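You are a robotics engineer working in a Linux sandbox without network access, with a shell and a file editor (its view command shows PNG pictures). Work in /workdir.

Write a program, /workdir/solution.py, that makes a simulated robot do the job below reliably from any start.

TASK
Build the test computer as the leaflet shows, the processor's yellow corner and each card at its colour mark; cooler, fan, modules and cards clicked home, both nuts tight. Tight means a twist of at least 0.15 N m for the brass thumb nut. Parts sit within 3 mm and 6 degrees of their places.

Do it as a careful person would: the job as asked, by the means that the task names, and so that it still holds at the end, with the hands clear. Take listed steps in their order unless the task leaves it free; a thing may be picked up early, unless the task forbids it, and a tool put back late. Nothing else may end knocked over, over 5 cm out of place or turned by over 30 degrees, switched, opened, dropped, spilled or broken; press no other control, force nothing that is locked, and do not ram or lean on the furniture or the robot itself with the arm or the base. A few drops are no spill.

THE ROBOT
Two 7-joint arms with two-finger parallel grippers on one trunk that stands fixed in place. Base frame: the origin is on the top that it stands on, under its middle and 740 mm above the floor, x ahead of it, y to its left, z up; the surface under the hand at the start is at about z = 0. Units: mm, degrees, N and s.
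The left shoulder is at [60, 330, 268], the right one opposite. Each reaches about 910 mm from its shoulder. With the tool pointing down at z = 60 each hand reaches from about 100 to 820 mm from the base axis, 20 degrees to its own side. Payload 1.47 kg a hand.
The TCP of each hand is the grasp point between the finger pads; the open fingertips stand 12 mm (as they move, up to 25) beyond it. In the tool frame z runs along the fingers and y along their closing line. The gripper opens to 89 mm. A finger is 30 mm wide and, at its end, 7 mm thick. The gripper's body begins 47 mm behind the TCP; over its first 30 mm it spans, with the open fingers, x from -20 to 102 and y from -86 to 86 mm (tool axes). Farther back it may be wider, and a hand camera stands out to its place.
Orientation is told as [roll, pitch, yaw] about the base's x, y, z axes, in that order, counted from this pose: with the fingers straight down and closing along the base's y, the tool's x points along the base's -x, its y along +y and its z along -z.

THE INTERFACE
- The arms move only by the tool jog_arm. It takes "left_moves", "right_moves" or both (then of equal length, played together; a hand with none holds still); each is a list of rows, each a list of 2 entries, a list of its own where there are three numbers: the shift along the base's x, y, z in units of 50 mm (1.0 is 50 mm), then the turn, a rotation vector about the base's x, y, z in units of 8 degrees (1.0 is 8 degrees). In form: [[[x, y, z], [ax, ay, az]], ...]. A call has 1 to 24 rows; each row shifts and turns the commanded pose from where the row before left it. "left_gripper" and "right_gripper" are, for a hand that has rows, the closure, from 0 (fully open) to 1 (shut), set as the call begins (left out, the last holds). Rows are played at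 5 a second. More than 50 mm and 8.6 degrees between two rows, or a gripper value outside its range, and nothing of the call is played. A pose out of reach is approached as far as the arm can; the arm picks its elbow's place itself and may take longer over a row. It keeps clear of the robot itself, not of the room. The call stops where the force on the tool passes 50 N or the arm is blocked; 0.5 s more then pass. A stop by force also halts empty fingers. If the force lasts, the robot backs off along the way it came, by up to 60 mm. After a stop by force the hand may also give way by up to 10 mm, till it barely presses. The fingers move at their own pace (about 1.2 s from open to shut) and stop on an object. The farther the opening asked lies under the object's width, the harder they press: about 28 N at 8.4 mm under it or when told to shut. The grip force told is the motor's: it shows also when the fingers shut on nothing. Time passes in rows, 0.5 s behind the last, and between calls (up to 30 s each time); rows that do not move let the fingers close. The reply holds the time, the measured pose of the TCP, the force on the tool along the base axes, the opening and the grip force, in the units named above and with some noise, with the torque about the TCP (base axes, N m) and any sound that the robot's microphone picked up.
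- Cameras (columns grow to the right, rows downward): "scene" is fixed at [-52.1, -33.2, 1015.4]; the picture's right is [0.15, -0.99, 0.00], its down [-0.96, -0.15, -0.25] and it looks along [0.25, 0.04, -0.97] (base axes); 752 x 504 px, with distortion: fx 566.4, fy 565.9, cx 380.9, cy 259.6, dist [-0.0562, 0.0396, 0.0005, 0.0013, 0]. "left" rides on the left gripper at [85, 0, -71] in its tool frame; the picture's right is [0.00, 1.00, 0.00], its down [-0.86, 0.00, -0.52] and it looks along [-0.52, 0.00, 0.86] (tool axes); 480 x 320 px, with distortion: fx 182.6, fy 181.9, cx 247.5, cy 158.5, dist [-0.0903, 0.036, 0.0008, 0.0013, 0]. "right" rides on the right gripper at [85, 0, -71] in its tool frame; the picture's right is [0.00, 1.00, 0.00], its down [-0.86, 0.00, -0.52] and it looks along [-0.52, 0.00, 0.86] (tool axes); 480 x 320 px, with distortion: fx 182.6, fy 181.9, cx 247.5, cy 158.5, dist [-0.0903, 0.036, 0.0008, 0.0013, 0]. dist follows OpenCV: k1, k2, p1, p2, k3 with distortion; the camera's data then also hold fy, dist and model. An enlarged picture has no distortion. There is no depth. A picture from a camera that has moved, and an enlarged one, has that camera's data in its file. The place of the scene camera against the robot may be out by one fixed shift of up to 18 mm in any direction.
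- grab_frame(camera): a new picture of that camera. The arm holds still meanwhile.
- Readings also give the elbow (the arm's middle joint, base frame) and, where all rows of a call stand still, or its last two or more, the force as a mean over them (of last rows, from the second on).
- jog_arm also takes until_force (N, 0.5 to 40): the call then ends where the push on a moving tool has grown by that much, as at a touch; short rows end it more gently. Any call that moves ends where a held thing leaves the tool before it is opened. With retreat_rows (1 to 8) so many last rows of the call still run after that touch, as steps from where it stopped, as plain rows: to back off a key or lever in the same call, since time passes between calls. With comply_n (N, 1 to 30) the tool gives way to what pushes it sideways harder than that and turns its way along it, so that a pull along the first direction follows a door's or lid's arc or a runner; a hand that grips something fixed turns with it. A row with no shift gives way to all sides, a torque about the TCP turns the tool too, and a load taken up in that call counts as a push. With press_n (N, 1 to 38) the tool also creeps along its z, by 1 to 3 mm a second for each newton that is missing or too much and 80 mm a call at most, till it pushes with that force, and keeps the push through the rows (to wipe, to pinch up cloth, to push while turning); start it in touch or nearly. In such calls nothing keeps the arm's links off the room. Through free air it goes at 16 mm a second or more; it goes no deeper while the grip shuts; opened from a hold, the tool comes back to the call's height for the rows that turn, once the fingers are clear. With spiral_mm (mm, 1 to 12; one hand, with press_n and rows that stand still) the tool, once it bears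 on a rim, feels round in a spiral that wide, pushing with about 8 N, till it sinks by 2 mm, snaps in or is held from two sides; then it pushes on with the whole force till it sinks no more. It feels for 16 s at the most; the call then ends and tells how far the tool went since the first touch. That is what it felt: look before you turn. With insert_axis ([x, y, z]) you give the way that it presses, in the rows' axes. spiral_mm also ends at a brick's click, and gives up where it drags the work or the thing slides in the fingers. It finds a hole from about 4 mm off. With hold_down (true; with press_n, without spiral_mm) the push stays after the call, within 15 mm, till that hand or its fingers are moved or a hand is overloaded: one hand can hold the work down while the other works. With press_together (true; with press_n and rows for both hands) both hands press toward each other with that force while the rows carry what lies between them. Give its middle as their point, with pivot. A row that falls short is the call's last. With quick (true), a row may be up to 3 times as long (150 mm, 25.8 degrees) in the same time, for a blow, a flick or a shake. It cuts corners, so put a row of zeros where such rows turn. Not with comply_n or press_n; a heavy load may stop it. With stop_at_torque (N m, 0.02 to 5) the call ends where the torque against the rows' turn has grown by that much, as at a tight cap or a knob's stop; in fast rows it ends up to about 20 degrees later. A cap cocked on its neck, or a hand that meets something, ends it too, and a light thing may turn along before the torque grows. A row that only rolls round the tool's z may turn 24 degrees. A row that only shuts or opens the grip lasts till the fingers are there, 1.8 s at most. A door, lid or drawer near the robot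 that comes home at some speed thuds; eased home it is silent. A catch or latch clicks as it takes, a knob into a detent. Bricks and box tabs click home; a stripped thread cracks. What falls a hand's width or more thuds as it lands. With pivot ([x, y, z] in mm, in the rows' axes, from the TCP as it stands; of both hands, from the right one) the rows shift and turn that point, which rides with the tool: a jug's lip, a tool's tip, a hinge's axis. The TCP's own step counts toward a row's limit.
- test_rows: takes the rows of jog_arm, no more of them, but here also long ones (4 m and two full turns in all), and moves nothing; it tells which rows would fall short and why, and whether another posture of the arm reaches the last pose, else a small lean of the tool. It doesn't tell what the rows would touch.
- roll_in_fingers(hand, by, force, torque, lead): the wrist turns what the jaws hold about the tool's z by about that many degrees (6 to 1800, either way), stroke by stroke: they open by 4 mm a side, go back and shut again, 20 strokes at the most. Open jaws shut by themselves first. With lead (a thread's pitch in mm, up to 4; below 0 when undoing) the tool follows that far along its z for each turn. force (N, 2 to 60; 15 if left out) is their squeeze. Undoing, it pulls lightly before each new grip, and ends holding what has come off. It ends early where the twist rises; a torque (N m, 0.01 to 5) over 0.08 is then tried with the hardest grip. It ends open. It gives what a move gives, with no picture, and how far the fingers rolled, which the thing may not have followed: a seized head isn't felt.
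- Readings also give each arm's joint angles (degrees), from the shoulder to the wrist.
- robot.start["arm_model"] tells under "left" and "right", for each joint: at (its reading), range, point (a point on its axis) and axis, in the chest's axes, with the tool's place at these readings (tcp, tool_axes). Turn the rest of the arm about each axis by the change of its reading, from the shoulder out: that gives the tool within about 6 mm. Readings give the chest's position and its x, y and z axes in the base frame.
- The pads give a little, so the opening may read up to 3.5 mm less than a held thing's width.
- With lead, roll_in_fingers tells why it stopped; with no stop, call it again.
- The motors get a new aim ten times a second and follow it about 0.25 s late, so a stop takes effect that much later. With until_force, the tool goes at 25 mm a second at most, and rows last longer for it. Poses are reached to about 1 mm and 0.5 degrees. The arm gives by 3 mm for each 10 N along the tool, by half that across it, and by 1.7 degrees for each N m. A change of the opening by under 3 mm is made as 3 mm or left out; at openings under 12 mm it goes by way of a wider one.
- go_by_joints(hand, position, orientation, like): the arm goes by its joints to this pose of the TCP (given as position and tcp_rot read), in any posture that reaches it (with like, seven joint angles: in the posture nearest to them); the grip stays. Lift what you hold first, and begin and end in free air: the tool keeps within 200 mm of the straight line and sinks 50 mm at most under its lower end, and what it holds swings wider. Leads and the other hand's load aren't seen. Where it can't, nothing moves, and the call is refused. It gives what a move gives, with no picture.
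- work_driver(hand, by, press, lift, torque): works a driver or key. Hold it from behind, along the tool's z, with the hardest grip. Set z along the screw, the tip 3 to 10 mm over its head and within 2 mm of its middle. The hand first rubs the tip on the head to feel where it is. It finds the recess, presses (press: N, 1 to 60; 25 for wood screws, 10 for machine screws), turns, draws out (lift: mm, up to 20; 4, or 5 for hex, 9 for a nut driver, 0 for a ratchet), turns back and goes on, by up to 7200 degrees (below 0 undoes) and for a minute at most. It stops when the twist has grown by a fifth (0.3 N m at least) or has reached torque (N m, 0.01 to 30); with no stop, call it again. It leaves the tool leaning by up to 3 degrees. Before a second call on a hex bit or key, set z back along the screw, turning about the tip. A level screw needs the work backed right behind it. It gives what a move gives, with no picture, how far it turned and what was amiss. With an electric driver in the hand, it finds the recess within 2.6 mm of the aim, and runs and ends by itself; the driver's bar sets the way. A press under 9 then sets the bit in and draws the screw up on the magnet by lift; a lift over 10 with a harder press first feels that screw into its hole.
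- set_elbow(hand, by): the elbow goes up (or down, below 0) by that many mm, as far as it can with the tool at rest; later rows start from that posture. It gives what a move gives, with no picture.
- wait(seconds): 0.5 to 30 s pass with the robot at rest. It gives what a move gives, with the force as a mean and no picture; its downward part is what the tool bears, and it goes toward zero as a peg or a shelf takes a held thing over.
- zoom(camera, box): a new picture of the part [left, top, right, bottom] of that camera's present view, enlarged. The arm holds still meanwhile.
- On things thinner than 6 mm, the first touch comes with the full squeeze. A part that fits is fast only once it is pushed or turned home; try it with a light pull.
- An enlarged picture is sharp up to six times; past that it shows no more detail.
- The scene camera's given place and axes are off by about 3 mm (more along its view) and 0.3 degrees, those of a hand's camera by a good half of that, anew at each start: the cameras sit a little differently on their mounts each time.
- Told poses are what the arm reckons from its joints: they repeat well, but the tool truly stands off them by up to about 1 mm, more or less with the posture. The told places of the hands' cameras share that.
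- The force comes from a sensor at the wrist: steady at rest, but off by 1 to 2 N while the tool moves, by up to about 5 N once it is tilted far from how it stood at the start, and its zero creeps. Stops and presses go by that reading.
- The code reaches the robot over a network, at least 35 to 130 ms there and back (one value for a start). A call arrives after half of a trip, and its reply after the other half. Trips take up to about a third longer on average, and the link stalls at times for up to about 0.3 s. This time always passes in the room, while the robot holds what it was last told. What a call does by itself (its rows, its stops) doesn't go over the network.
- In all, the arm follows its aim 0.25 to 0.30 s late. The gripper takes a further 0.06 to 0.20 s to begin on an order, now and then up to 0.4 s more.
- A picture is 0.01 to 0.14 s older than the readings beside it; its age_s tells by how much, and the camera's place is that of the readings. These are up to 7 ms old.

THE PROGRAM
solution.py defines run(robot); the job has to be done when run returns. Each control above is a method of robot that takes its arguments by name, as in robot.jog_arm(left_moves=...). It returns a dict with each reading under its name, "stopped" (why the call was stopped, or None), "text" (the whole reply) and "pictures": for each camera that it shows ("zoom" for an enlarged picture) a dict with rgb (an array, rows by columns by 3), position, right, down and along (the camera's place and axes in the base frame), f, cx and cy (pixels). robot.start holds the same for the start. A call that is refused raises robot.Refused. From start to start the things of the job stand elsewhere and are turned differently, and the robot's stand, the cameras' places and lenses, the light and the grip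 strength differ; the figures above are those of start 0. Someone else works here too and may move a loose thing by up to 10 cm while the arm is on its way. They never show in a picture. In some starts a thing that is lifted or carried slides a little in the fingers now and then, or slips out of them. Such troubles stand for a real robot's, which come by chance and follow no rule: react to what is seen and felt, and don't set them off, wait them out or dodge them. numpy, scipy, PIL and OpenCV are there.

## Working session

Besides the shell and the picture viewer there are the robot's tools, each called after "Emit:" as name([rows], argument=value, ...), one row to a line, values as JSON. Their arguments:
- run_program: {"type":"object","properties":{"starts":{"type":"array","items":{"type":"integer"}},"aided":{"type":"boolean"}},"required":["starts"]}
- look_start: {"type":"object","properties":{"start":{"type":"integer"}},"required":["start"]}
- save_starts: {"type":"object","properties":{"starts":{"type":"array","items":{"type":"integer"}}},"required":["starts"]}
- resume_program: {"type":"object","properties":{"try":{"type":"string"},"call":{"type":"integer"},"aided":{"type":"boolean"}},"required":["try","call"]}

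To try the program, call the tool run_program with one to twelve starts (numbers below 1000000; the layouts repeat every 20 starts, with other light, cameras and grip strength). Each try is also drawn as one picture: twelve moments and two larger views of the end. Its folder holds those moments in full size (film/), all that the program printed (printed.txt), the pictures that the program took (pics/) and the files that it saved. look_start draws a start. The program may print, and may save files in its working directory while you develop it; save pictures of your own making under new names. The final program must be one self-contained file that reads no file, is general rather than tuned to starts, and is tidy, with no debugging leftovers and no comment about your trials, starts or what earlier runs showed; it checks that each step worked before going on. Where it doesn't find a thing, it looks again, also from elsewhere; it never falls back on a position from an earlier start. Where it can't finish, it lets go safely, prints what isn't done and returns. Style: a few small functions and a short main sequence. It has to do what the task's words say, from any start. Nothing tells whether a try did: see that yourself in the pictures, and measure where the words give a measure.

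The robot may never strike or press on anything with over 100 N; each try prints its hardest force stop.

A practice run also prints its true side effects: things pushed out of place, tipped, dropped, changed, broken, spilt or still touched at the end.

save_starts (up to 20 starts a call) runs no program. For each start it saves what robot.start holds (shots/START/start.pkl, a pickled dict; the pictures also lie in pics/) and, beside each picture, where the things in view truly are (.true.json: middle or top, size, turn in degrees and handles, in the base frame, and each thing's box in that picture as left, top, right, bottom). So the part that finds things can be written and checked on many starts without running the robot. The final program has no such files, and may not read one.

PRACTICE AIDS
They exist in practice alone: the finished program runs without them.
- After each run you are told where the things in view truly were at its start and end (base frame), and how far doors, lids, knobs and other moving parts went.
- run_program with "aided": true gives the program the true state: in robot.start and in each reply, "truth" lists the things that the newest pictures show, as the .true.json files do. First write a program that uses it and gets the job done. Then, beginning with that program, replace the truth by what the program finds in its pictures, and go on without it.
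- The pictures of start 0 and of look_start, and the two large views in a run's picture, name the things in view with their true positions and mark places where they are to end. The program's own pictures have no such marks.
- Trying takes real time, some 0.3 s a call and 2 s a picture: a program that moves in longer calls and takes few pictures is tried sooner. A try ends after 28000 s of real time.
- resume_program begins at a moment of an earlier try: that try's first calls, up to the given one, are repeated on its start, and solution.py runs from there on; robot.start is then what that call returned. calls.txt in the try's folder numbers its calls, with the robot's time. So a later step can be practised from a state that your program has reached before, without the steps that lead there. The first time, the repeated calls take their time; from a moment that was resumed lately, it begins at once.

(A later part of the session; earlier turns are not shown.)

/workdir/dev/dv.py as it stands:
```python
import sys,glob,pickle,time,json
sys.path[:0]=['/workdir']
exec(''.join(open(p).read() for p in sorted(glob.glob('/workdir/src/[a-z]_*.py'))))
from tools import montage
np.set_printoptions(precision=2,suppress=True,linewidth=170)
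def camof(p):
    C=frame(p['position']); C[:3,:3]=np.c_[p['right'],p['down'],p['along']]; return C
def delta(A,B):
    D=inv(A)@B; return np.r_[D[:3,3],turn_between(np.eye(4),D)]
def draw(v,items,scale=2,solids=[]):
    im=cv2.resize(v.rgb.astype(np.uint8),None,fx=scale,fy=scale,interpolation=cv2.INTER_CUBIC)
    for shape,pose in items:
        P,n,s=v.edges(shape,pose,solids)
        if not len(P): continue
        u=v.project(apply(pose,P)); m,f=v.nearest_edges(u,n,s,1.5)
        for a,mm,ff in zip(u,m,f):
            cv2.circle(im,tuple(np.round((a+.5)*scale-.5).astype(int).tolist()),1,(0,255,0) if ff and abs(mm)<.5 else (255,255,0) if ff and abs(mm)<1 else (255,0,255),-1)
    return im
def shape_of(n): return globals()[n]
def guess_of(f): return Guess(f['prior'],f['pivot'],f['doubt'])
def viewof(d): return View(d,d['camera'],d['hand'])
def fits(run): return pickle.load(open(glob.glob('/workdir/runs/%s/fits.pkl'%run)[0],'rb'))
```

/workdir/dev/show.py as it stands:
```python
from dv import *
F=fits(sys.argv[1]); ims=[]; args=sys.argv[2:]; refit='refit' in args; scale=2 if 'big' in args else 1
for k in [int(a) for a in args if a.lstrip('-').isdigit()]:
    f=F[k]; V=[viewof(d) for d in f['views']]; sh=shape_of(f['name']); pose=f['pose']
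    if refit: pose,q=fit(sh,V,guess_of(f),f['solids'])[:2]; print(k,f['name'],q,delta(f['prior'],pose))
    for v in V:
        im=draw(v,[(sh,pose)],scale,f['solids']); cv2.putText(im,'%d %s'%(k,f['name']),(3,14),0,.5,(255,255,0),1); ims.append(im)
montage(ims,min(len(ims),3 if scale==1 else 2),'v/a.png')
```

View /workdir/runs/027_start26/film.png

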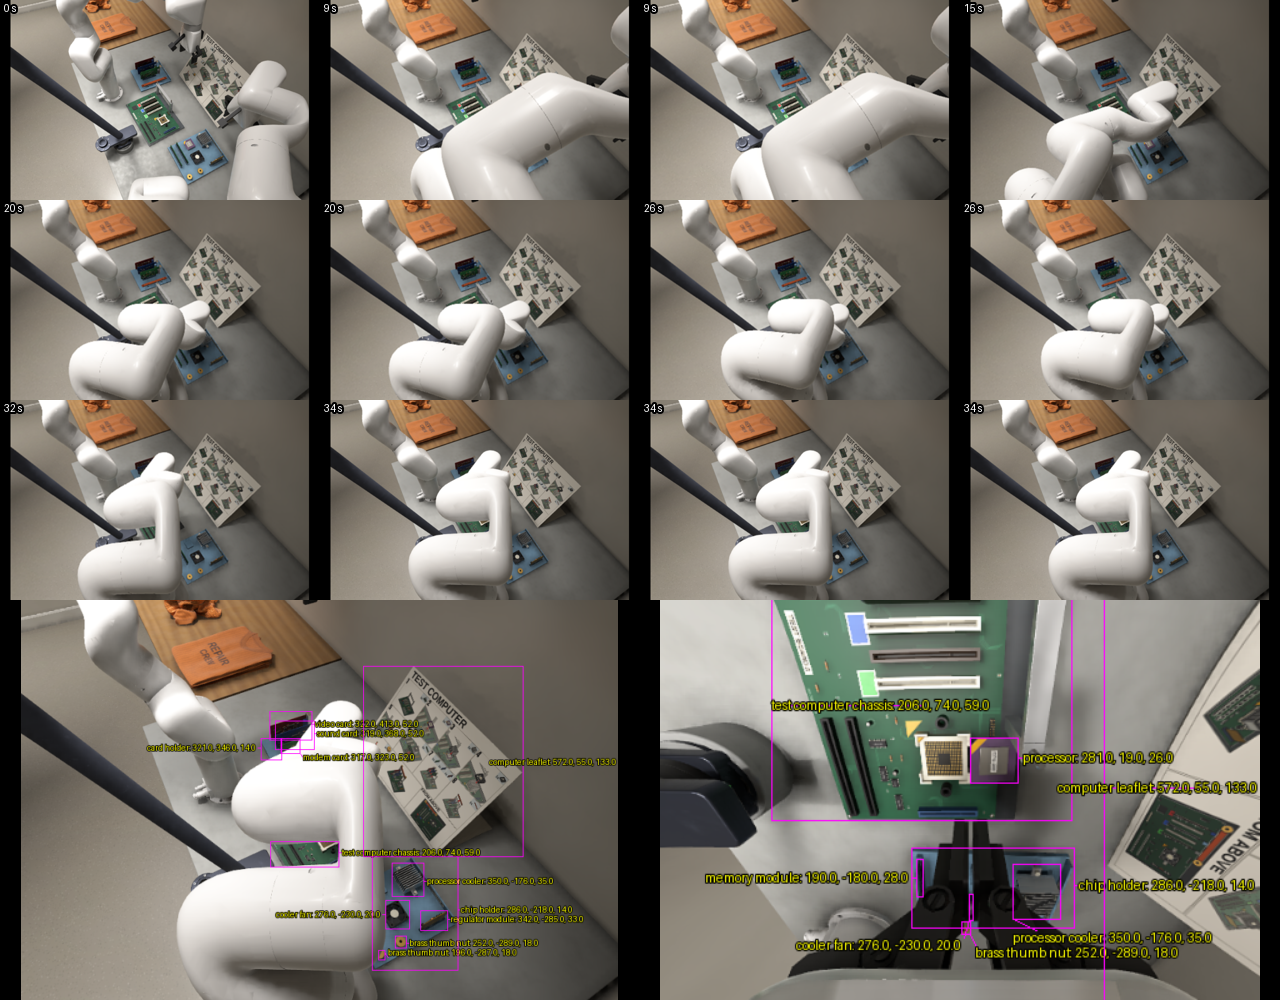

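```bash
cd /workdir && grep -h "PROCESSOR" runs/027_start2[126]/printed.txt runs/016_start14/printed.txt; sed -n 1,40p runs/027_start26/calls.txt | tail -12 | cut -c1-260; python3 dev/show.py 027_start21 6 big
```

```text
  fit#3 PROCESSOR 0.96 [-2.09  3.92 -0.03 -0.01  0.   -0.11]
  fit#4 PROCESSOR 0.80 [ 0.01  0.48 -0.09 -0.05  0.06  0.02]
  fit#6 PROCESSOR 0.66 [-1.19  0.07  0.47  0.11 -0.16 -0.06]
  fit#7 PROCESSOR 0.77 [ 0.02 -0.02 -0.07  0.01 -0.18 -0.  ]
  fit#9 PROCESSOR 0.89 [-0.23 -0.09  0.01 -0.12 -0.06 -0.14]
  fit#3 PROCESSOR 0.98 [-0.54  2.96 -0.02 -0.01 -0.   -0.07]
  fit#4 PROCESSOR 0.90 [ 0.4  -0.27 -0.04 -0.03  0.04  0.  ]
  fit#6 PROCESSOR 0.85 [-0.78  0.19  0.37 -0.03 -0.87  0.04]
  fit#7 PROCESSOR 0.91 [ 0.08 -0.    0.03  0.   -0.08  0.  ]
  fit#9 PROCESSOR 0.95 [ 0.   -0.11 -0.05  0.07  0.2   0.16]
  fit#3 PROCESSOR 0.95 [-2.28  2.95 -0.04 -0.02 -0.    0.18]
  fit#4 PROCESSOR 0.80 [-0.12 -0.02 -0.03  0.01  0.01 -0.12]
  fit#3 PROCESSOR 0.95 [-0.61 -1.11 -0.03 -0.02 -0.01  0.  ]
  fit#4 PROCESSOR 0.93 [-0.06  0.15  0.03 -0.01 -0.05 -0.06]
  fit#5 PROCESSOR 0.75 [ 0.54 -0.01  0.76  0.   -0.38  0.01]
  fit#7 PROCESSOR 0.81 [ 0.03 -0.02  0.02  0.   -0.47 -0.  ]
  fit#10 PROCESSOR 0.92 [-0.23  0.01  0.37 -0.1  -0.07 -0.13]
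18 20.4 s jog_arm
19 20.5 s zoom
20 21.8 s jog_arm
21 23.6 s jog_arm
22 26.4 s jog_arm
23 28.2 s jog_arm
24 30.0 s jog_arm
25 31.6 s go_by_joints
26 32.8 s jog_arm
27 32.9 s zoom
28 34.0 s jog_arm
29 34.1 s grab_frame
```

View /workdir/v/a.png

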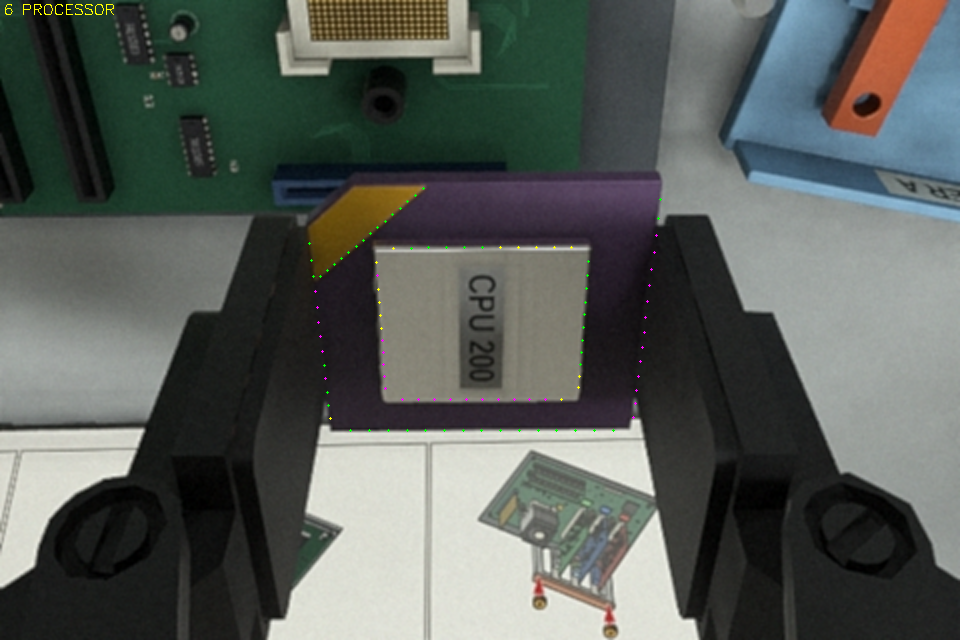

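```bash
cd /workdir && ls && wc -l src/*.py dev/*.py && cat src/a_geometry.py src/b_shapes.py
```

```text
dev
pics
runs
shots
solution.py
src
start0
tools.py
v
   95 src/a_geometry.py
  144 src/b_shapes.py
  129 src/c_arm.py
  135 src/d_vision.py
  188 src/e_motion.py
  114 src/f_room.py
   26 src/g_finding.py
  162 src/h_skills.py
   16 dev/armviz.py
   20 dev/armviz2.py
   12 dev/armviz3.py
   22 dev/armviz4.py
   55 dev/ba.py
   11 dev/build.py
    8 dev/d1.py
   13 dev/d2.py
   33 dev/d3.py
   13 dev/d4.py
    8 dev/d5.py
   10 dev/d6.py
   36 dev/dims.py
   22 dev/dv.py
   59 dev/kin.py
   47 dev/log.py
   12 dev/m1.py
    4 dev/m10.py
    8 dev/m11.py
    8 dev/m2.py
   21 dev/m3.py
   20 dev/m4.py
   18 dev/m5.py
   26 dev/m6.py
   15 dev/m7.py
   13 dev/m8.py
   16 dev/m9.py
   73 dev/meas.py
    0 dev/ring.py
    3 dev/s1.py
   18 dev/s2.py
    8 dev/show.py
   24 dev/sum.py
   14 dev/t1.py
   21 dev/t2.py
   29 dev/t3.py
   28 dev/t4.py
    7 dev/t5.py
    9 dev/truthroom.py
   15 dev/x1.py
   35 dev/x2.py
   15 dev/x3.py
    7 dev/x4.py
 1845 total
"""Builds the test computer in the leaflet's order. Lengths are in mm, angles in degrees."""
import itertools
from dataclasses import dataclass

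import cv2
import numpy as np
from scipy.ndimage import gaussian_filter1d
from scipy.spatial.transform import Rotation


class Trouble(Exception):
    """A step did not work."""


# ---------------------------------------------------------------- geometry

def frame(place=(0, 0, 0), turn=(0, 0, 0)):
    """A 4x4 pose from a position and a rotation vector."""
    pose = np.eye(4)
    pose[:3, :3] = Rotation.from_rotvec(np.array(turn, float), degrees=True).as_matrix()
    pose[:3, 3] = place
    return pose


def upright(x, y, z, yaw=0):
    return frame((x, y, z), (0, 0, yaw))


def raised(pose, height):
    return frame((0, 0, height)) @ pose


def apply(pose, points):
    return np.asarray(points, float) @ pose[:3, :3].T + pose[:3, 3]


def turn_between(first, second):
    return Rotation.from_matrix(second[:3, :3] @ first[:3, :3].T).as_rotvec(degrees=True)


def yaw_of(pose):
    return np.degrees(np.arctan2(pose[1, 0], pose[0, 0]))


def tilt_of(pose):
    return np.degrees(np.arccos(np.clip(pose[2, 2], -1, 1)))


def unit(vectors):
    return vectors / np.maximum(np.linalg.norm(vectors, axis=-1, keepdims=True), 1e-9)


def box(x, y, z):
    """A box from its three spans, as a row of middle and half sizes."""
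    spans = np.array([x, y, z], float)
    return np.r_[spans.mean(1), np.abs(spans[:, 1] - spans[:, 0]) / 2]


def skin(boxes, step):
    """Points spread over the faces of boxes."""
    points = []
    for row in boxes:
        axes = [np.linspace(-1, 1, int(np.ceil(2 * half / step)) + 1) for half in row[3:]]
        grid = np.stack(np.meshgrid(*axes), -1).reshape(-1, 3)
        points.append(row[:3] + row[3:] * grid[np.abs(grid).max(1) == 1])
    return np.concatenate(points)


def distance_to(solids, points):
    """Signed distance from each point to the nearest of solids, a list of (pose, boxes)."""
    nearest = np.full(points.shape[:-1], 1e3)
    for pose, boxes in solids:
        out = np.abs(apply(inv(pose), points)[..., None, :] - boxes[:, :3]) - boxes[:, 3:]
        distance = np.linalg.norm(np.maximum(out, 0), axis=-1) + np.minimum(out.max(-1), 0)
        nearest = np.minimum(nearest, distance.min(-1))
    return nearest


def hidden_by(solids, eye, points):
    """Which points the solids hide from an eye."""
    hidden = np.zeros(len(points), bool)
    for pose, boxes in solids:
        origin = apply(inv(pose), eye) - boxes[:, :3]
        ray = (points - eye) @ pose[:3, :3]
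        ray = np.where(np.abs(ray) < 1e-9, 1e-9, ray)[:, None]
        half = np.maximum(boxes[:, 3:] - 0.3, 0.05)
        ends = np.stack([(-half - origin) / ray, (half - origin) / ray])
        enter, leave = ends.min(0).max(-1), ends.max(0).min(-1)
        hidden |= ((enter < leave) & (enter < 1) & (enter > 0)).any(1)
    return hidden


inv = np.linalg.inv
DOWN = frame(turn=(0, 180, 0))



# ---------------------------------------------------------------- shapes

UP, NO_FACE = np.array([0., 0, 1]), np.zeros(3)


def edge(start, end, faces=(UP, NO_FACE), sign=0, pitch=3):
    """Samples of an edge: point, direction, the faces to its left and right, and +1 if the left one is brighter.

    An edge counts where just one of its two faces is turned to the camera, so one with a single face is a marking.
    """
    start, end = np.array(start, float), np.array(end, float)
    count = max(round(np.linalg.norm(end - start) / pitch), 2)
    return np.array([[*point, *unit(end - start), *faces[0], *faces[1], sign]
                     for point in np.linspace(start, end, count + 2)[1:-1]])


def rectangle(x, y, half_x, half_y):
    return np.array([(-1, -1), (1, -1), (1, 1), (-1, 1)]) * (half_x, half_y) + (x, y)


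def circle(x, y, radius, sides=12):
    angles = np.arange(sides) * 2 * np.pi / sides
    return np.c_[np.cos(angles), np.sin(angles)] * radius * (1 + 4.4 / sides ** 2) + (x, y)


def marking(corners, z, sign, pitch=3):
    """The border of a flat patch that is brighter (+1) or darker (-1) than what is round it."""
    return np.concatenate([edge((*a, z), (*b, z), sign=sign, pitch=pitch)
                           for a, b in zip(corners, np.roll(corners, -1, 0))])


def brows(corners, z, pitch=3):
    """The edges where the top of an upright prism meets its visible, darker sides."""
    return np.concatenate([edge((*a, z), (*b, z), (np.cross(unit(np.r_[b - a, 0]), UP), NO_FACE), 1, pitch)
                           for a, b in zip(corners, np.roll(corners, -1, 0))])


def outline(corners, low, high, sign=0, pitch=3, foot=True):
    """The silhouette of an upright prism; without foot, only that of its top."""
    following = np.roll(corners, -1, 0)
    sides = np.cross(unit(np.c_[following - corners, np.zeros(len(corners))]), UP)
    edges = []
    for k, (a, b) in enumerate(zip(corners, following)):
        edges.append(edge((*a, high), (*b, high), (UP, sides[k]), sign, pitch))
        if foot:
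            edges.append(edge((*a, low), (*b, low), (sides[k], -UP), sign, pitch))
            edges.append(edge((*a, low), (*a, high), (sides[k - 1], sides[k]), sign, pitch))
    return np.concatenate(edges)


def turned(edges, pose):
    return np.c_[apply(pose, edges[:, :3]), (edges[:, 3:12].reshape(-1, 3) @ pose[:3, :3].T).reshape(-1, 9), edges[:, 12]]


def block(x, y, half_x, half_y, low, high):
    return box((x - half_x, x + half_x), (y - half_y, y + half_y), (low, high))


class Shape:
    def __init__(self, boxes, edges):
        self.boxes, self.edges = np.array(boxes), np.concatenate(edges)
        self.skin = skin(self.boxes, 8)
        self.middle = (self.skin.min(0) + self.skin.max(0)) / 2
        self.radius = np.linalg.norm(self.skin - self.middle, axis=1).max()


SOCKET, REGULATOR_SLOT = (55.8, 25.25), (121.95, 25.25)
MEMORY_SLOTS = (69.85, -61.9), (69.85, -85.95)
CARD_SLOTS = (-95.4, 15.25), (-54.72, 15.25), (-14.05, 15.25)
POSTS = (20.3, 25.25), (91.3, 25.25)
STUDS = (-120.6, 90.7), (23.5, 90.7)
MARKS = [rectangle(x, -39.85, 11.15, 8.13) for x, _ in CARD_SLOTS]

CHASSIS = Shape(
    [block(0, 0, 142, 105, 0, 8), block(0, -10, 138, 90, 8, 15), block(*SOCKET, 22.9, 22.9, 15, 24),
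     block(*REGULATOR_SLOT, 4.3, 33.7, 15, 24.2), block(-48.5, 91.2, 79.4, 6.9, 90, 96.7)]
    + [block(*slot, 55.75, 4.2, 15, 23.1) for slot in MEMORY_SLOTS]
    + [block(x, 15.25, 4.65, 44, 15, 29) for x in np.linspace(-95.4, -14.05, 5)]
    + [block(*post, 5.5, 5.5, 15, 28.2) for post in POSTS]
    + [block(*stud, half, half, 8, top) for stud in STUDS for half, top in ((7, 98.5), (2.2, 118))],
    [marking(mark, 14.92, 1, 4) for mark in MARKS]
    + [marking(rectangle(-45.3, -91.8, 22.1, 3.6), 14.92, 1, 5),
       marking(np.array([(19.8, -10.7), (36.2, -10.7), (19.8, 5.7)]), 14.92, 1),
       marking(rectangle(*SOCKET, 18.05, 18.05), 24, -1, 4),
       outline(rectangle(-92.5, -69.9, 13.45, 13.45), 15, 16.3, 0, 6, False),
       outline(rectangle(0, -10, 138, 90), 8, 15, 0, 12, False), outline(rectangle(0, 0, 142, 105), 0, 7.7, 0, 12),
       outline(rectangle(*REGULATOR_SLOT, 4.3, 33.7), 15, 24.25, 0, 4, False),
       outline(rectangle(-48.5, 91.2, 79.4, 6.9), 90, 96.7, 0, 6, False)]
    + [outline(circle(*stud, 2.95), 107, 116, 0, 1.5) for stud in STUDS]
    + [outline(rectangle(*slot, 55.75, 4.17), 15, 23.1, 0, 5, False) for slot in MEMORY_SLOTS]
    + [outline(rectangle(*slot, 4.65, 44.05), 15, 29, 1, 5, False) for slot in CARD_SLOTS])


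def tray(depth, rests):
    """A holder with its back wall and its rests, each given by middle, half sizes and height."""
    rests = [(0, depth - 2.7, 95, 1.7, 28)] + rests
    return Shape([block(0, 0, 95, depth, 0, 10)] + [block(*rest[:4], 10, rest[4]) for rest in rests],
                 [outline(rectangle(0, 0, 95, depth), 0, 10, 0, 6), outline(rectangle(*rests[0][:4]), 10, 28, 0, 8, False)]
                 + [brows(rectangle(*rest[:4]), rest[4], 5) for rest in rests])


CHIP_HOLDER = tray(110, [(-60, -10, 17, 17, 20), (-45, 62, 22, 22, 21), (12, -10, 15, 15, 14), (70, 58, 3.9, 34, 17.5),
                         (-35, -66, 55.5, 3.9, 16), (-35, -98, 55.5, 3.9, 16)])
CARD_HOLDER = tray(100, [(x, -14, 4.8, 44.4, 21.6) for x in (-75, -30, 15)] + [(70, y, 13, 4, 19) for y in (-48, 42)])

PROCESSOR = Shape(
    [block(0, 0, 22.5, 22.5, 0, 2.6), block(0, 0, 13.7, 13.7, 2.6, 4.6)],
    [outline(np.array([(-22.5, -15.6), (-15.6, -22.5), (22.5, -22.5), (22.5, 22.5), (-22.5, 22.5)]), 0, 2.6, 0, 3, False),
     marking(rectangle(0, 0, 13.7, 13.7), 4.6, 1, 2.5), edge((-6.4, -22.5, 2.6), (-22.5, -6.4, 2.6), sign=1, pitch=1.5)])
COOLER = Shape(
    [block(0, 0, 25.8, 26, 0, 5), block(0, 0, 41, 6, 0, 5)] + [block(x, 0, 0.78, 26, 5, 30) for x in range(-25, 26, 5)]
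    + [block(x, 0, 2.4, 2.4, -9, 8.3) for x in (-35.5, 35.5)]
    + [block(*pin, 1, 1, 30, 37) for pin in rectangle(0, 0, 20, 20)],
    [outline(rectangle(x, 0, 0.78, 26), 5, 30, 0, 8, False) for x in range(-25, 26, 5)]
    + [outline(rectangle(0, 0, 25.8, 26), 0, 30), outline(rectangle(0, 0, 41, 6), 0, 5)]
    + [outline(circle(x, 0, 3.5, 8), 5, 8.3, 0, 3, False) for x in (-35.5, 35.5)])
FAN = Shape(
    [block(0, 0, 25, 25, 0, 12)],
    [outline(np.array([(-22, -25), (22, -25), (25, -22), (25, 22), (22, 25), (-22, 25), (-25, 22), (-25, -22)]),
             0, 12, -1), marking(circle(0, 0, 9.55, 20), 12.2, 1)])


def board(half, height, tongue, foot, boxes, edges=()):
    """A circuit board that runs along y and hangs from its top edge, with a tongue between two y."""
    first, last = tongue
    corners = np.array([(half, 0), (-half, 0), (-half, -height), (first, -height), (first, -foot), (last, -foot),
                        (last, -height), (half, -height)])
    return Shape([block(0, 0, 0.8, half, -height, 0), box((-0.8, 0.8), tongue, (-foot, -height)), *boxes],
                 [turned(outline(corners, -0.8, 0.8, 0, 2), frame(turn=np.full(3, 120 / 3 ** 0.5))), *edges])


REGULATOR = board(33, 37, (-30, 30), 42, [block(-4.5, 0, 4, 30, -34, -17)])
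MEMORY = board(54, 26, (-52, 52), 31, [block(0, 0, 1.8, 50, -24, -12)])
CARD = board(60, 62, (-45.5, 34.5), 70,
             [block(5, 0, 4, 58, -60, -20), block(6.7, 60.7, 9, 0.5, -62, 6.5), block(6.7, 66.3, 9, 6, 5.5, 6.5)],
             [marking(rectangle(6.7, 66.3, 9, 6), 6.5, 0, 2)])
BAR = Shape(
    [block(0, 0, 81, 7, 0, 8)],
    [outline(rectangle(0, 0, 81, 7), 0, 8, 0, 4)] + [marking(circle(x, 0, 3.75, 10), 8, 0) for x in (-72, 72)])
NUT = Shape(
    [block(0, 0, 10.4, 6, 5, 15), block(0, 0, 6, 10.4, 5, 15), block(0, 0, 4, 4, 0, 5)],
    [outline(circle(0, 0, 11.8, 24), 5, 14.6), outline(circle(0, 0, 6, 12), 0, 5), marking(circle(0, 0, 3.25), 15, -1)])
```

```bash
cd /workdir && cat src/c_arm.py src/d_vision.py
```

```text
# ---------------------------------------------------------------- the robot's shape and reach

def fingertip(gap):
    """How far the fingertips stand beyond the TCP at this opening."""
    return np.sqrt(55 ** 2 - (gap / 2 - 9) ** 2) - 29.8


def hand_boxes(gap):
    tip, boxes = fingertip(gap), []
    for side in (-1, 1):
        for half_x, inner, outer, low, high in ((16, 0, 7, 0, 41), (9, 7, 14, 9, 50), (16, 0, 22, 41, 72),
                                                (7, 22, 36, 52, 85), (7, 36, 50, 61, 95)):
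            boxes.append(box((-half_x, half_x), side * (gap / 2 + np.array([inner, outer])), (tip - low, tip - high)))
    return np.array(boxes + [box((-27, 27), (-52, 52), (-47, -150)), box((-52, -27), (-18, 18), (-78, -130)),
                             box((70, 106), (-14, 14), (-62, -100)), box((27, 70), (-7, 7), (-90, -125))])


def finger_edges(side, gap=88.8):
    """The silhouette of an open finger as the hand's own camera sees it."""
    pad, tip = side * gap / 2, fingertip(gap)
    lines = (((16, pad + 7.4 * side, tip - 4), (16, pad + 7.4 * side, tip - 17)),
             ((15, pad + 3 * side, tip - 1), (15, pad + 6 * side, tip - 1)),
             ((-10, pad, tip - 1.6), (10, pad, tip - 1.6)), ((-14, pad, tip - 22), (-14, pad, tip - 6)))
    return np.concatenate([edge(*line, ((1, 0, 0), NO_FACE), side, 1) for line in lines])


FINGERS = Shape([block(0, 0, 1, 1, -1, 1)], [finger_edges(-1), finger_edges(1)])
# The back of a finger that holds a board, as it is seen from the tool's +y or -y.
FINGER_BACKS = Shape([block(0, 0, 1, 1, -1, 1)], [
    edge((x0, 7.8 * side, z0), (x1, 7.8 * side, z1), ((0, side, 0), NO_FACE), 0, 1) for side in (-1, 1)
    for x0, z0, x1, z1 in ((-16, -12, -16, 21), (-12, 25.3, 12, 25.3), (16, 21, 16, -12))])


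def rod(link, start, end, radius, count=2):
    return [(link, *point, radius) for point in np.linspace(start, end, count)]


# Balls (link, x, y, z, radius) that fill the right arm as it points straight up; the left is its mirror image.
ARM_BALLS = np.array(
    rod(0, (0, 0, 40), (0, 0, 200), 50, 4) + rod(0, (0, -5, 268), (0, 20, 268), 52)
    + rod(1, (0, 80, 268), (0, 70, 370), 55) + rod(1, (0, 30, 410), (0, 0, 470), 50)
    + rod(2, (10, 0, 510), (52, 0, 561), 50) + rod(3, (52, -70, 561), (-15, -70, 575), 56)
    + rod(3, (-25, -45, 640), (-25, 0, 730), 52, 3) + rod(4, (-25, 20, 810), (-25, 55, 900), 42)
    + rod(5, (-25, 0, 903), (-101, 0, 903), 46) + rod(5, (-101, 0, 950), (-101, 0, 1000), 44)
    + rod(6, (-101, -22, 1060), (-101, 22, 1060), 40) + rod(6, (-189, 0, 1069), (-150, 0, 1042), 22)
    + rod(6, (-101, -45, 1105), (-101, 45, 1105), 28, 3) + rod(6, (-101, -15, 1155), (-101, 15, 1155), 22))
POLE_BALLS = np.array(rod(0, (2, 0, 120), (-70, 0, 450), 20, 12) + rod(0, (-70, 0, 480), (-120, 0, 900), 45, 8))
STAND = (np.eye(4), np.array([box((-112, 83), (-30, 30), (82, 110)), block(0, 0, 42, 42, 0, 82)]))
WALL_Y = -505


def ball_gaps(first, first_radii, second, second_radii):
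    apart = np.linalg.norm(first[..., :, None, :] - second[..., None, :, :], axis=-1)
    return (apart - first_radii[:, None] - second_radii).min((-1, -2))


class Chain:
    """The kinematics of one arm, for many postures at once."""

    def __init__(self, start, side):
        model = start['arm_model'][side]
        self.mirror = 1 if side == 'right' else -1
        self.rest, self.limits = np.array(model['at']), np.array(model['range'])
        self.axes = unit(np.array(model['axis']))
        self.points = np.array(model['point']) + start['chest position']
        self.tcp = frame(np.array(model['tcp']) + start['chest position'])
        self.tcp[:3, :3] = np.array(model['tool_axes']).T
        self.owner, self.radii = ARM_BALLS[:, 0].astype(int), ARM_BALLS[:, 4]
        straight = ARM_BALLS[:, 1:4] * (1, self.mirror, 1) + (*self.points[0, :2], 0)
        back = inv(self.links(np.zeros((1, 7)))[0])
        self.centres = np.array([(*apply(back[link], point), 1) for link, point in zip(self.owner, straight)])

    def links(self, joints):
        turns = (joints - self.rest)[..., None] * self.axes
        spins = Rotation.from_rotvec(turns.reshape(-1, 3), degrees=True).as_matrix().reshape(-1, 7, 3, 3)
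        links = np.tile(np.eye(4), (len(joints), 7, 1, 1))
        links[..., :3, :3] = spins
        links[..., :3, 3] = self.points - np.einsum('nkij,kj->nki', spins, self.points)
        for k in range(1, 7):
            links[:, k] = links[:, k - 1] @ links[:, k]
        return links

    def tools(self, joints):
        return self.links(joints)[:, 6] @ self.tcp

    def balls(self, joints):
        return np.einsum('nkij,kj->nki', self.links(joints)[:, self.owner, :3], self.centres)

    def solve(self, goal, joints, rounds=30):
        """Takes each posture the shortest way to the goal; tells which got there."""
        joints = joints.copy()
        for _ in range(rounds):
            links = self.links(joints)
            tools = links[:, 6] @ self.tcp
            turn = Rotation.from_matrix(goal[:3, :3] @ tools[:, :3, :3].transpose(0, 2, 1)).as_rotvec()
            error = np.c_[(goal[:3, 3] - tools[:, :3, 3]) / 300, turn]
            axes = np.einsum('nkij,kj->nki', links[..., :3, :3], self.axes)
            points = np.einsum('nkij,kj->nki', links[..., :3, :3], self.points) + links[..., :3, 3]
            slopes = np.concatenate([np.cross(axes, tools[:, None, :3, 3] - points) / 300, axes], -1)
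            square = slopes.transpose(0, 2, 1) @ slopes + 3e-4 * np.eye(6)
            step = np.degrees(slopes @ np.linalg.solve(square, error[..., None]))[..., 0]
            joints += step * 25 / np.maximum(np.abs(step).max(1, keepdims=True), 25)
        return joints, np.abs(error).max(1) < 2e-3

    def postures(self, goal):
        """Elbow-up postures at the goal."""
        out = goal[:2, 3] - self.points[0, :2]
        bearing = np.degrees(np.arctan2(out[1], out[0]))
        seeds = []
        for swivel, lean in itertools.product(range(-75, 76, 15), (-30, 20)):
            spin = self.mirror * (bearing - yaw_of(goal @ DOWN))
            seeds.append([self.mirror * bearing - swivel, lean, swivel, 120, 0, 65, spin % 360 - 180])
        joints, reached = self.solve(goal, np.array(seeds, float))
        joints[:, 4::2] = (joints[:, 4::2] + 180) % 360 - 180
        return joints[reached & (np.abs(joints[:, 2]) < 100) & (joints[:, 5] > 15)]

    def slack(self, joints):
        """Degrees left before any joint's end."""
        return np.minimum(joints - self.limits[:, 0], self.limits[:, 1] - joints).min(1)

    def own_clearance(self, balls):
        """How far the arm keeps from itself and from the camera's pole."""
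        low, high, hand = self.owner <= 1, self.owner >= 4, self.owner == 6
        middle = (self.owner == 2) | (self.owner == 3)
        return np.min([ball_gaps(balls[:, high], self.radii[high], balls[:, low], self.radii[low]),
                       ball_gaps(balls[:, hand], self.radii[hand], balls[:, middle], self.radii[middle]),
                       ball_gaps(balls, self.radii, POLE_BALLS[:, 1:4], POLE_BALLS[:, 4])], 0)



# ---------------------------------------------------------------- seeing

class View:
    """An enlarged picture with its camera, and the hand that hides part of it."""

    def __init__(self, picture, camera, hand):
        self.rgb = picture['rgb'].astype(np.float32)
        self.f, self.centre = picture['f'], np.array([picture['cx'], picture['cy']])
        self.camera, self.eye, self.hand = camera, camera[:3, 3], hand

    def project(self, points):
        local = (points - self.eye) @ self.camera[:3, :3]
        return local[..., :2] / np.maximum(local[..., 2:], 1) * self.f + self.centre

    def shows(self, points, solids):
        spots = self.project(points)
        shown = ((spots > 3) & (spots < np.array(self.rgb.shape[1::-1]) - 4)).all(1)
        shown[shown] = ~hidden_by(solids + self.hand, self.eye, points[shown])
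        return shown

    def edges(self, shape, pose, solids):
        """The shape's edges that show here: their points, their normals in the picture, and their signs."""
        points = apply(pose, shape.edges[:, :3])
        sight = unit(apply(inv(pose), self.eye) - shape.edges[:, :3])
        left, right = ((shape.edges[:, k:k + 3] * sight).sum(1) > 1e-6 for k in (6, 9))
        keep = (left != right) & (np.abs((shape.edges[:, 3:6] * sight).sum(1)) < 0.97)
        keep[keep] = self.shows(points[keep], solids + [(pose, shape.boxes)])
        rows, points = shape.edges[keep], points[keep]
        along = unit(self.project(points + rows[:, 3:6] @ pose[:3, :3].T * 0.1) - self.project(points))
        return rows[:, :3], along[:, ::-1] * (1, -1), rows[:, 12] * np.where(left[keep], 1, -1)

    def nearest_edges(self, spots, normals, signs, reach):
        """For each spot, how far along its normal the picture has a matching edge, and whether it has one."""
        steps = np.arange(-np.ceil(reach) - 3, np.ceil(reach) + 3.1, 0.5)
        sideways = normals[:, None, None, ::-1] * (1, -1) * np.arange(-2, 3)[:, None]
        grid = (spots[:, None, None] + normals[:, None, None] * steps[:, None, None] + sideways).astype(np.float32)
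        strips = cv2.remap(self.rgb, grid.reshape(len(spots), -1, 2), None, cv2.INTER_LINEAR,
                           borderMode=cv2.BORDER_REPLICATE).reshape(*grid.shape[:3], 3)
        slopes = 2 * gaussian_filter1d(strips, 1.5, axis=1, order=1)
        slope = slopes.mean(2)
        strength = np.linalg.norm(slope, axis=2) * (slope.sum(2) * signs[:, None] >= 0)
        ragged = np.linalg.norm(slopes.std(2), axis=2)
        peaks = (strength >= np.roll(strength, 1, 1)) & (strength > np.roll(strength, -1, 1))
        peaks &= (np.abs(steps) <= reach + 0.25) & (strength > FAINT) & (strength > 2 * ragged)
        best = (peaks * np.sqrt(strength) * np.exp(-(steps / reach) ** 2)).argmax(1).clip(1, len(steps) - 2)
        rows = np.arange(len(spots))
        before, at, after = (strength[rows, best + k] for k in (-1, 0, 1))
        return steps[best] + 0.25 * (before - after) / np.minimum(before - 2 * at + after, -1e-6), peaks[rows, best]


FAINT = 3.0


def edge_maps(rgb):
    """Four layers that tell, whatever the contrast, which way the picture's edges run and which side is brighter."""
    smooth = cv2.GaussianBlur(rgb, (0, 0), 0.7)
    gx, gy = cv2.Sobel(smooth, -1, 1, 0) / 8, cv2.Sobel(smooth, -1, 0, 1) / 8
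    xx, xy, yy = (gx * gx).sum(2), (gx * gy).sum(2), (gy * gy).sum(2)
    scale = 2 * cv2.GaussianBlur(xx + yy, (0, 0), 1.6) + FAINT ** 2
    root = np.sqrt(3 * scale)
    return np.dstack([(xx - yy) / scale, 2 * xy / scale, gx.sum(2) / root, gy.sum(2) / root])


def edge_weights(normals, signs):
    """What each of those layers should hold at edges with these normals."""
    x, y = normals.T
    return np.c_[np.c_[x * x - y * y, 2 * x * y] * (signs == 0)[:, None], normals * signs[:, None]].astype(np.float32)


def placed(poses, points):
    return points @ poses[:, :3, :3].transpose(0, 2, 1) + poses[:, None, :3, 3]


class Guess:
    """A pose and how far it may be out: shifts along and turns about the axes of a pivot."""

    def __init__(self, pose, pivot, doubt):
        self.pose, self.pivot, self.doubt = pose, pivot, np.array(doubt, float)

    def changed(self, changes):
        moves = np.tile(np.eye(4), (len(changes), 1, 1))
        moves[:, :3, :3] = Rotation.from_rotvec(changes[:, 3:], degrees=True).as_matrix()
        moves[:, :3, 3] = changes[:, :3]
        return self.pivot @ moves @ (inv(self.pivot) @ self.pose)


def search(shape, views, guess, solids):
    """The change of the guess that lays the shape's edges best on the pictures' edges."""
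    random, doubt, cues = np.random.default_rng(0), guess.doubt, []
    for view in views:
        points, normals, signs = view.edges(shape, guess.pose, solids)
        some = random.permutation(len(points))[:160]
        pixels = view.f / np.linalg.norm(apply(guess.pose, shape.middle) - view.eye)
        cues.append((view, edge_maps(view.rgb), points[some], edge_weights(normals, signs)[some], pixels))
    leaders, count = np.zeros((1, 6)), max(sum(len(cue[2]) for cue in cues), 1)
    for spread in (1, 0.45, 0.2, 0.1, 0.05):
        changes = np.r_[leaders, random.choice(leaders, 2500) + random.normal(size=(2500, 6)) * doubt * spread]
        poses, scores = guess.changed(changes), np.zeros(len(changes))
        for view, maps, points, weights, pixels in cues:
            blur = max(0.5, 0.2 * spread * doubt[:3].max() * pixels)
            u, v = np.rint(view.project(placed(poses, points))).astype(int).T
            layers = cv2.GaussianBlur(maps, (0, 0), blur)[v.clip(0, len(maps) - 1), u.clip(0, maps.shape[1] - 1)]
            scores += np.einsum('pnk,pk->n', layers, weights) * np.hypot(1, blur / 1.3) / count
        order = np.argsort(0.008 * ((changes / doubt) ** 2).sum(1) - scores)
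        leaders = changes[order[:round(10 + 50 * spread)]]
    return leaders[0]


def polish(shape, views, guess, solids, change):
    """Draws the shape's edges onto the nearest ones in the pictures; gives the pose and the share of them found."""
    stiffness = guess.doubt ** -2
    for reach in (3, 2, 1.5, 1.5):
        poses = guess.changed(change + np.r_[np.zeros((1, 6)), 0.01 * np.eye(6)])
        slopes, misses, count = np.zeros((0, 6)), np.zeros(0), 0
        for view in views:
            points, normals, signs = view.edges(shape, poses[0], solids)
            if len(points):
                spots = view.project(placed(poses, points))
                miss, found = view.nearest_edges(spots[0], normals, signs, reach)
                slopes = np.r_[slopes, ((spots[1:] - spots[0]) * normals).sum(2).T[found] / 0.01]
                misses, count = np.r_[misses, miss[found]], count + len(points)
        step = np.zeros(6)
        for _ in range(5):
            weighted = slopes.T / (1 + ((misses - slopes @ step) / (0.3 * reach)) ** 2) / (1 + count / 40)
            step = np.linalg.solve(weighted @ slopes + np.diag(stiffness), weighted @ misses - stiffness * change)
        change = change + step
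    return guess.changed(change[None])[0], (np.abs(misses - slopes @ step) < 1).sum() / max(count, 25)


def fit(shape, views, guess, solids):
    """Where the shape is, and the share of its edges that the pictures show there."""
    starts = np.zeros(6), search(shape, views, guess, solids)
    return max((polish(shape, views, guess, solids, start) for start in starts), key=lambda found: found[1])
```

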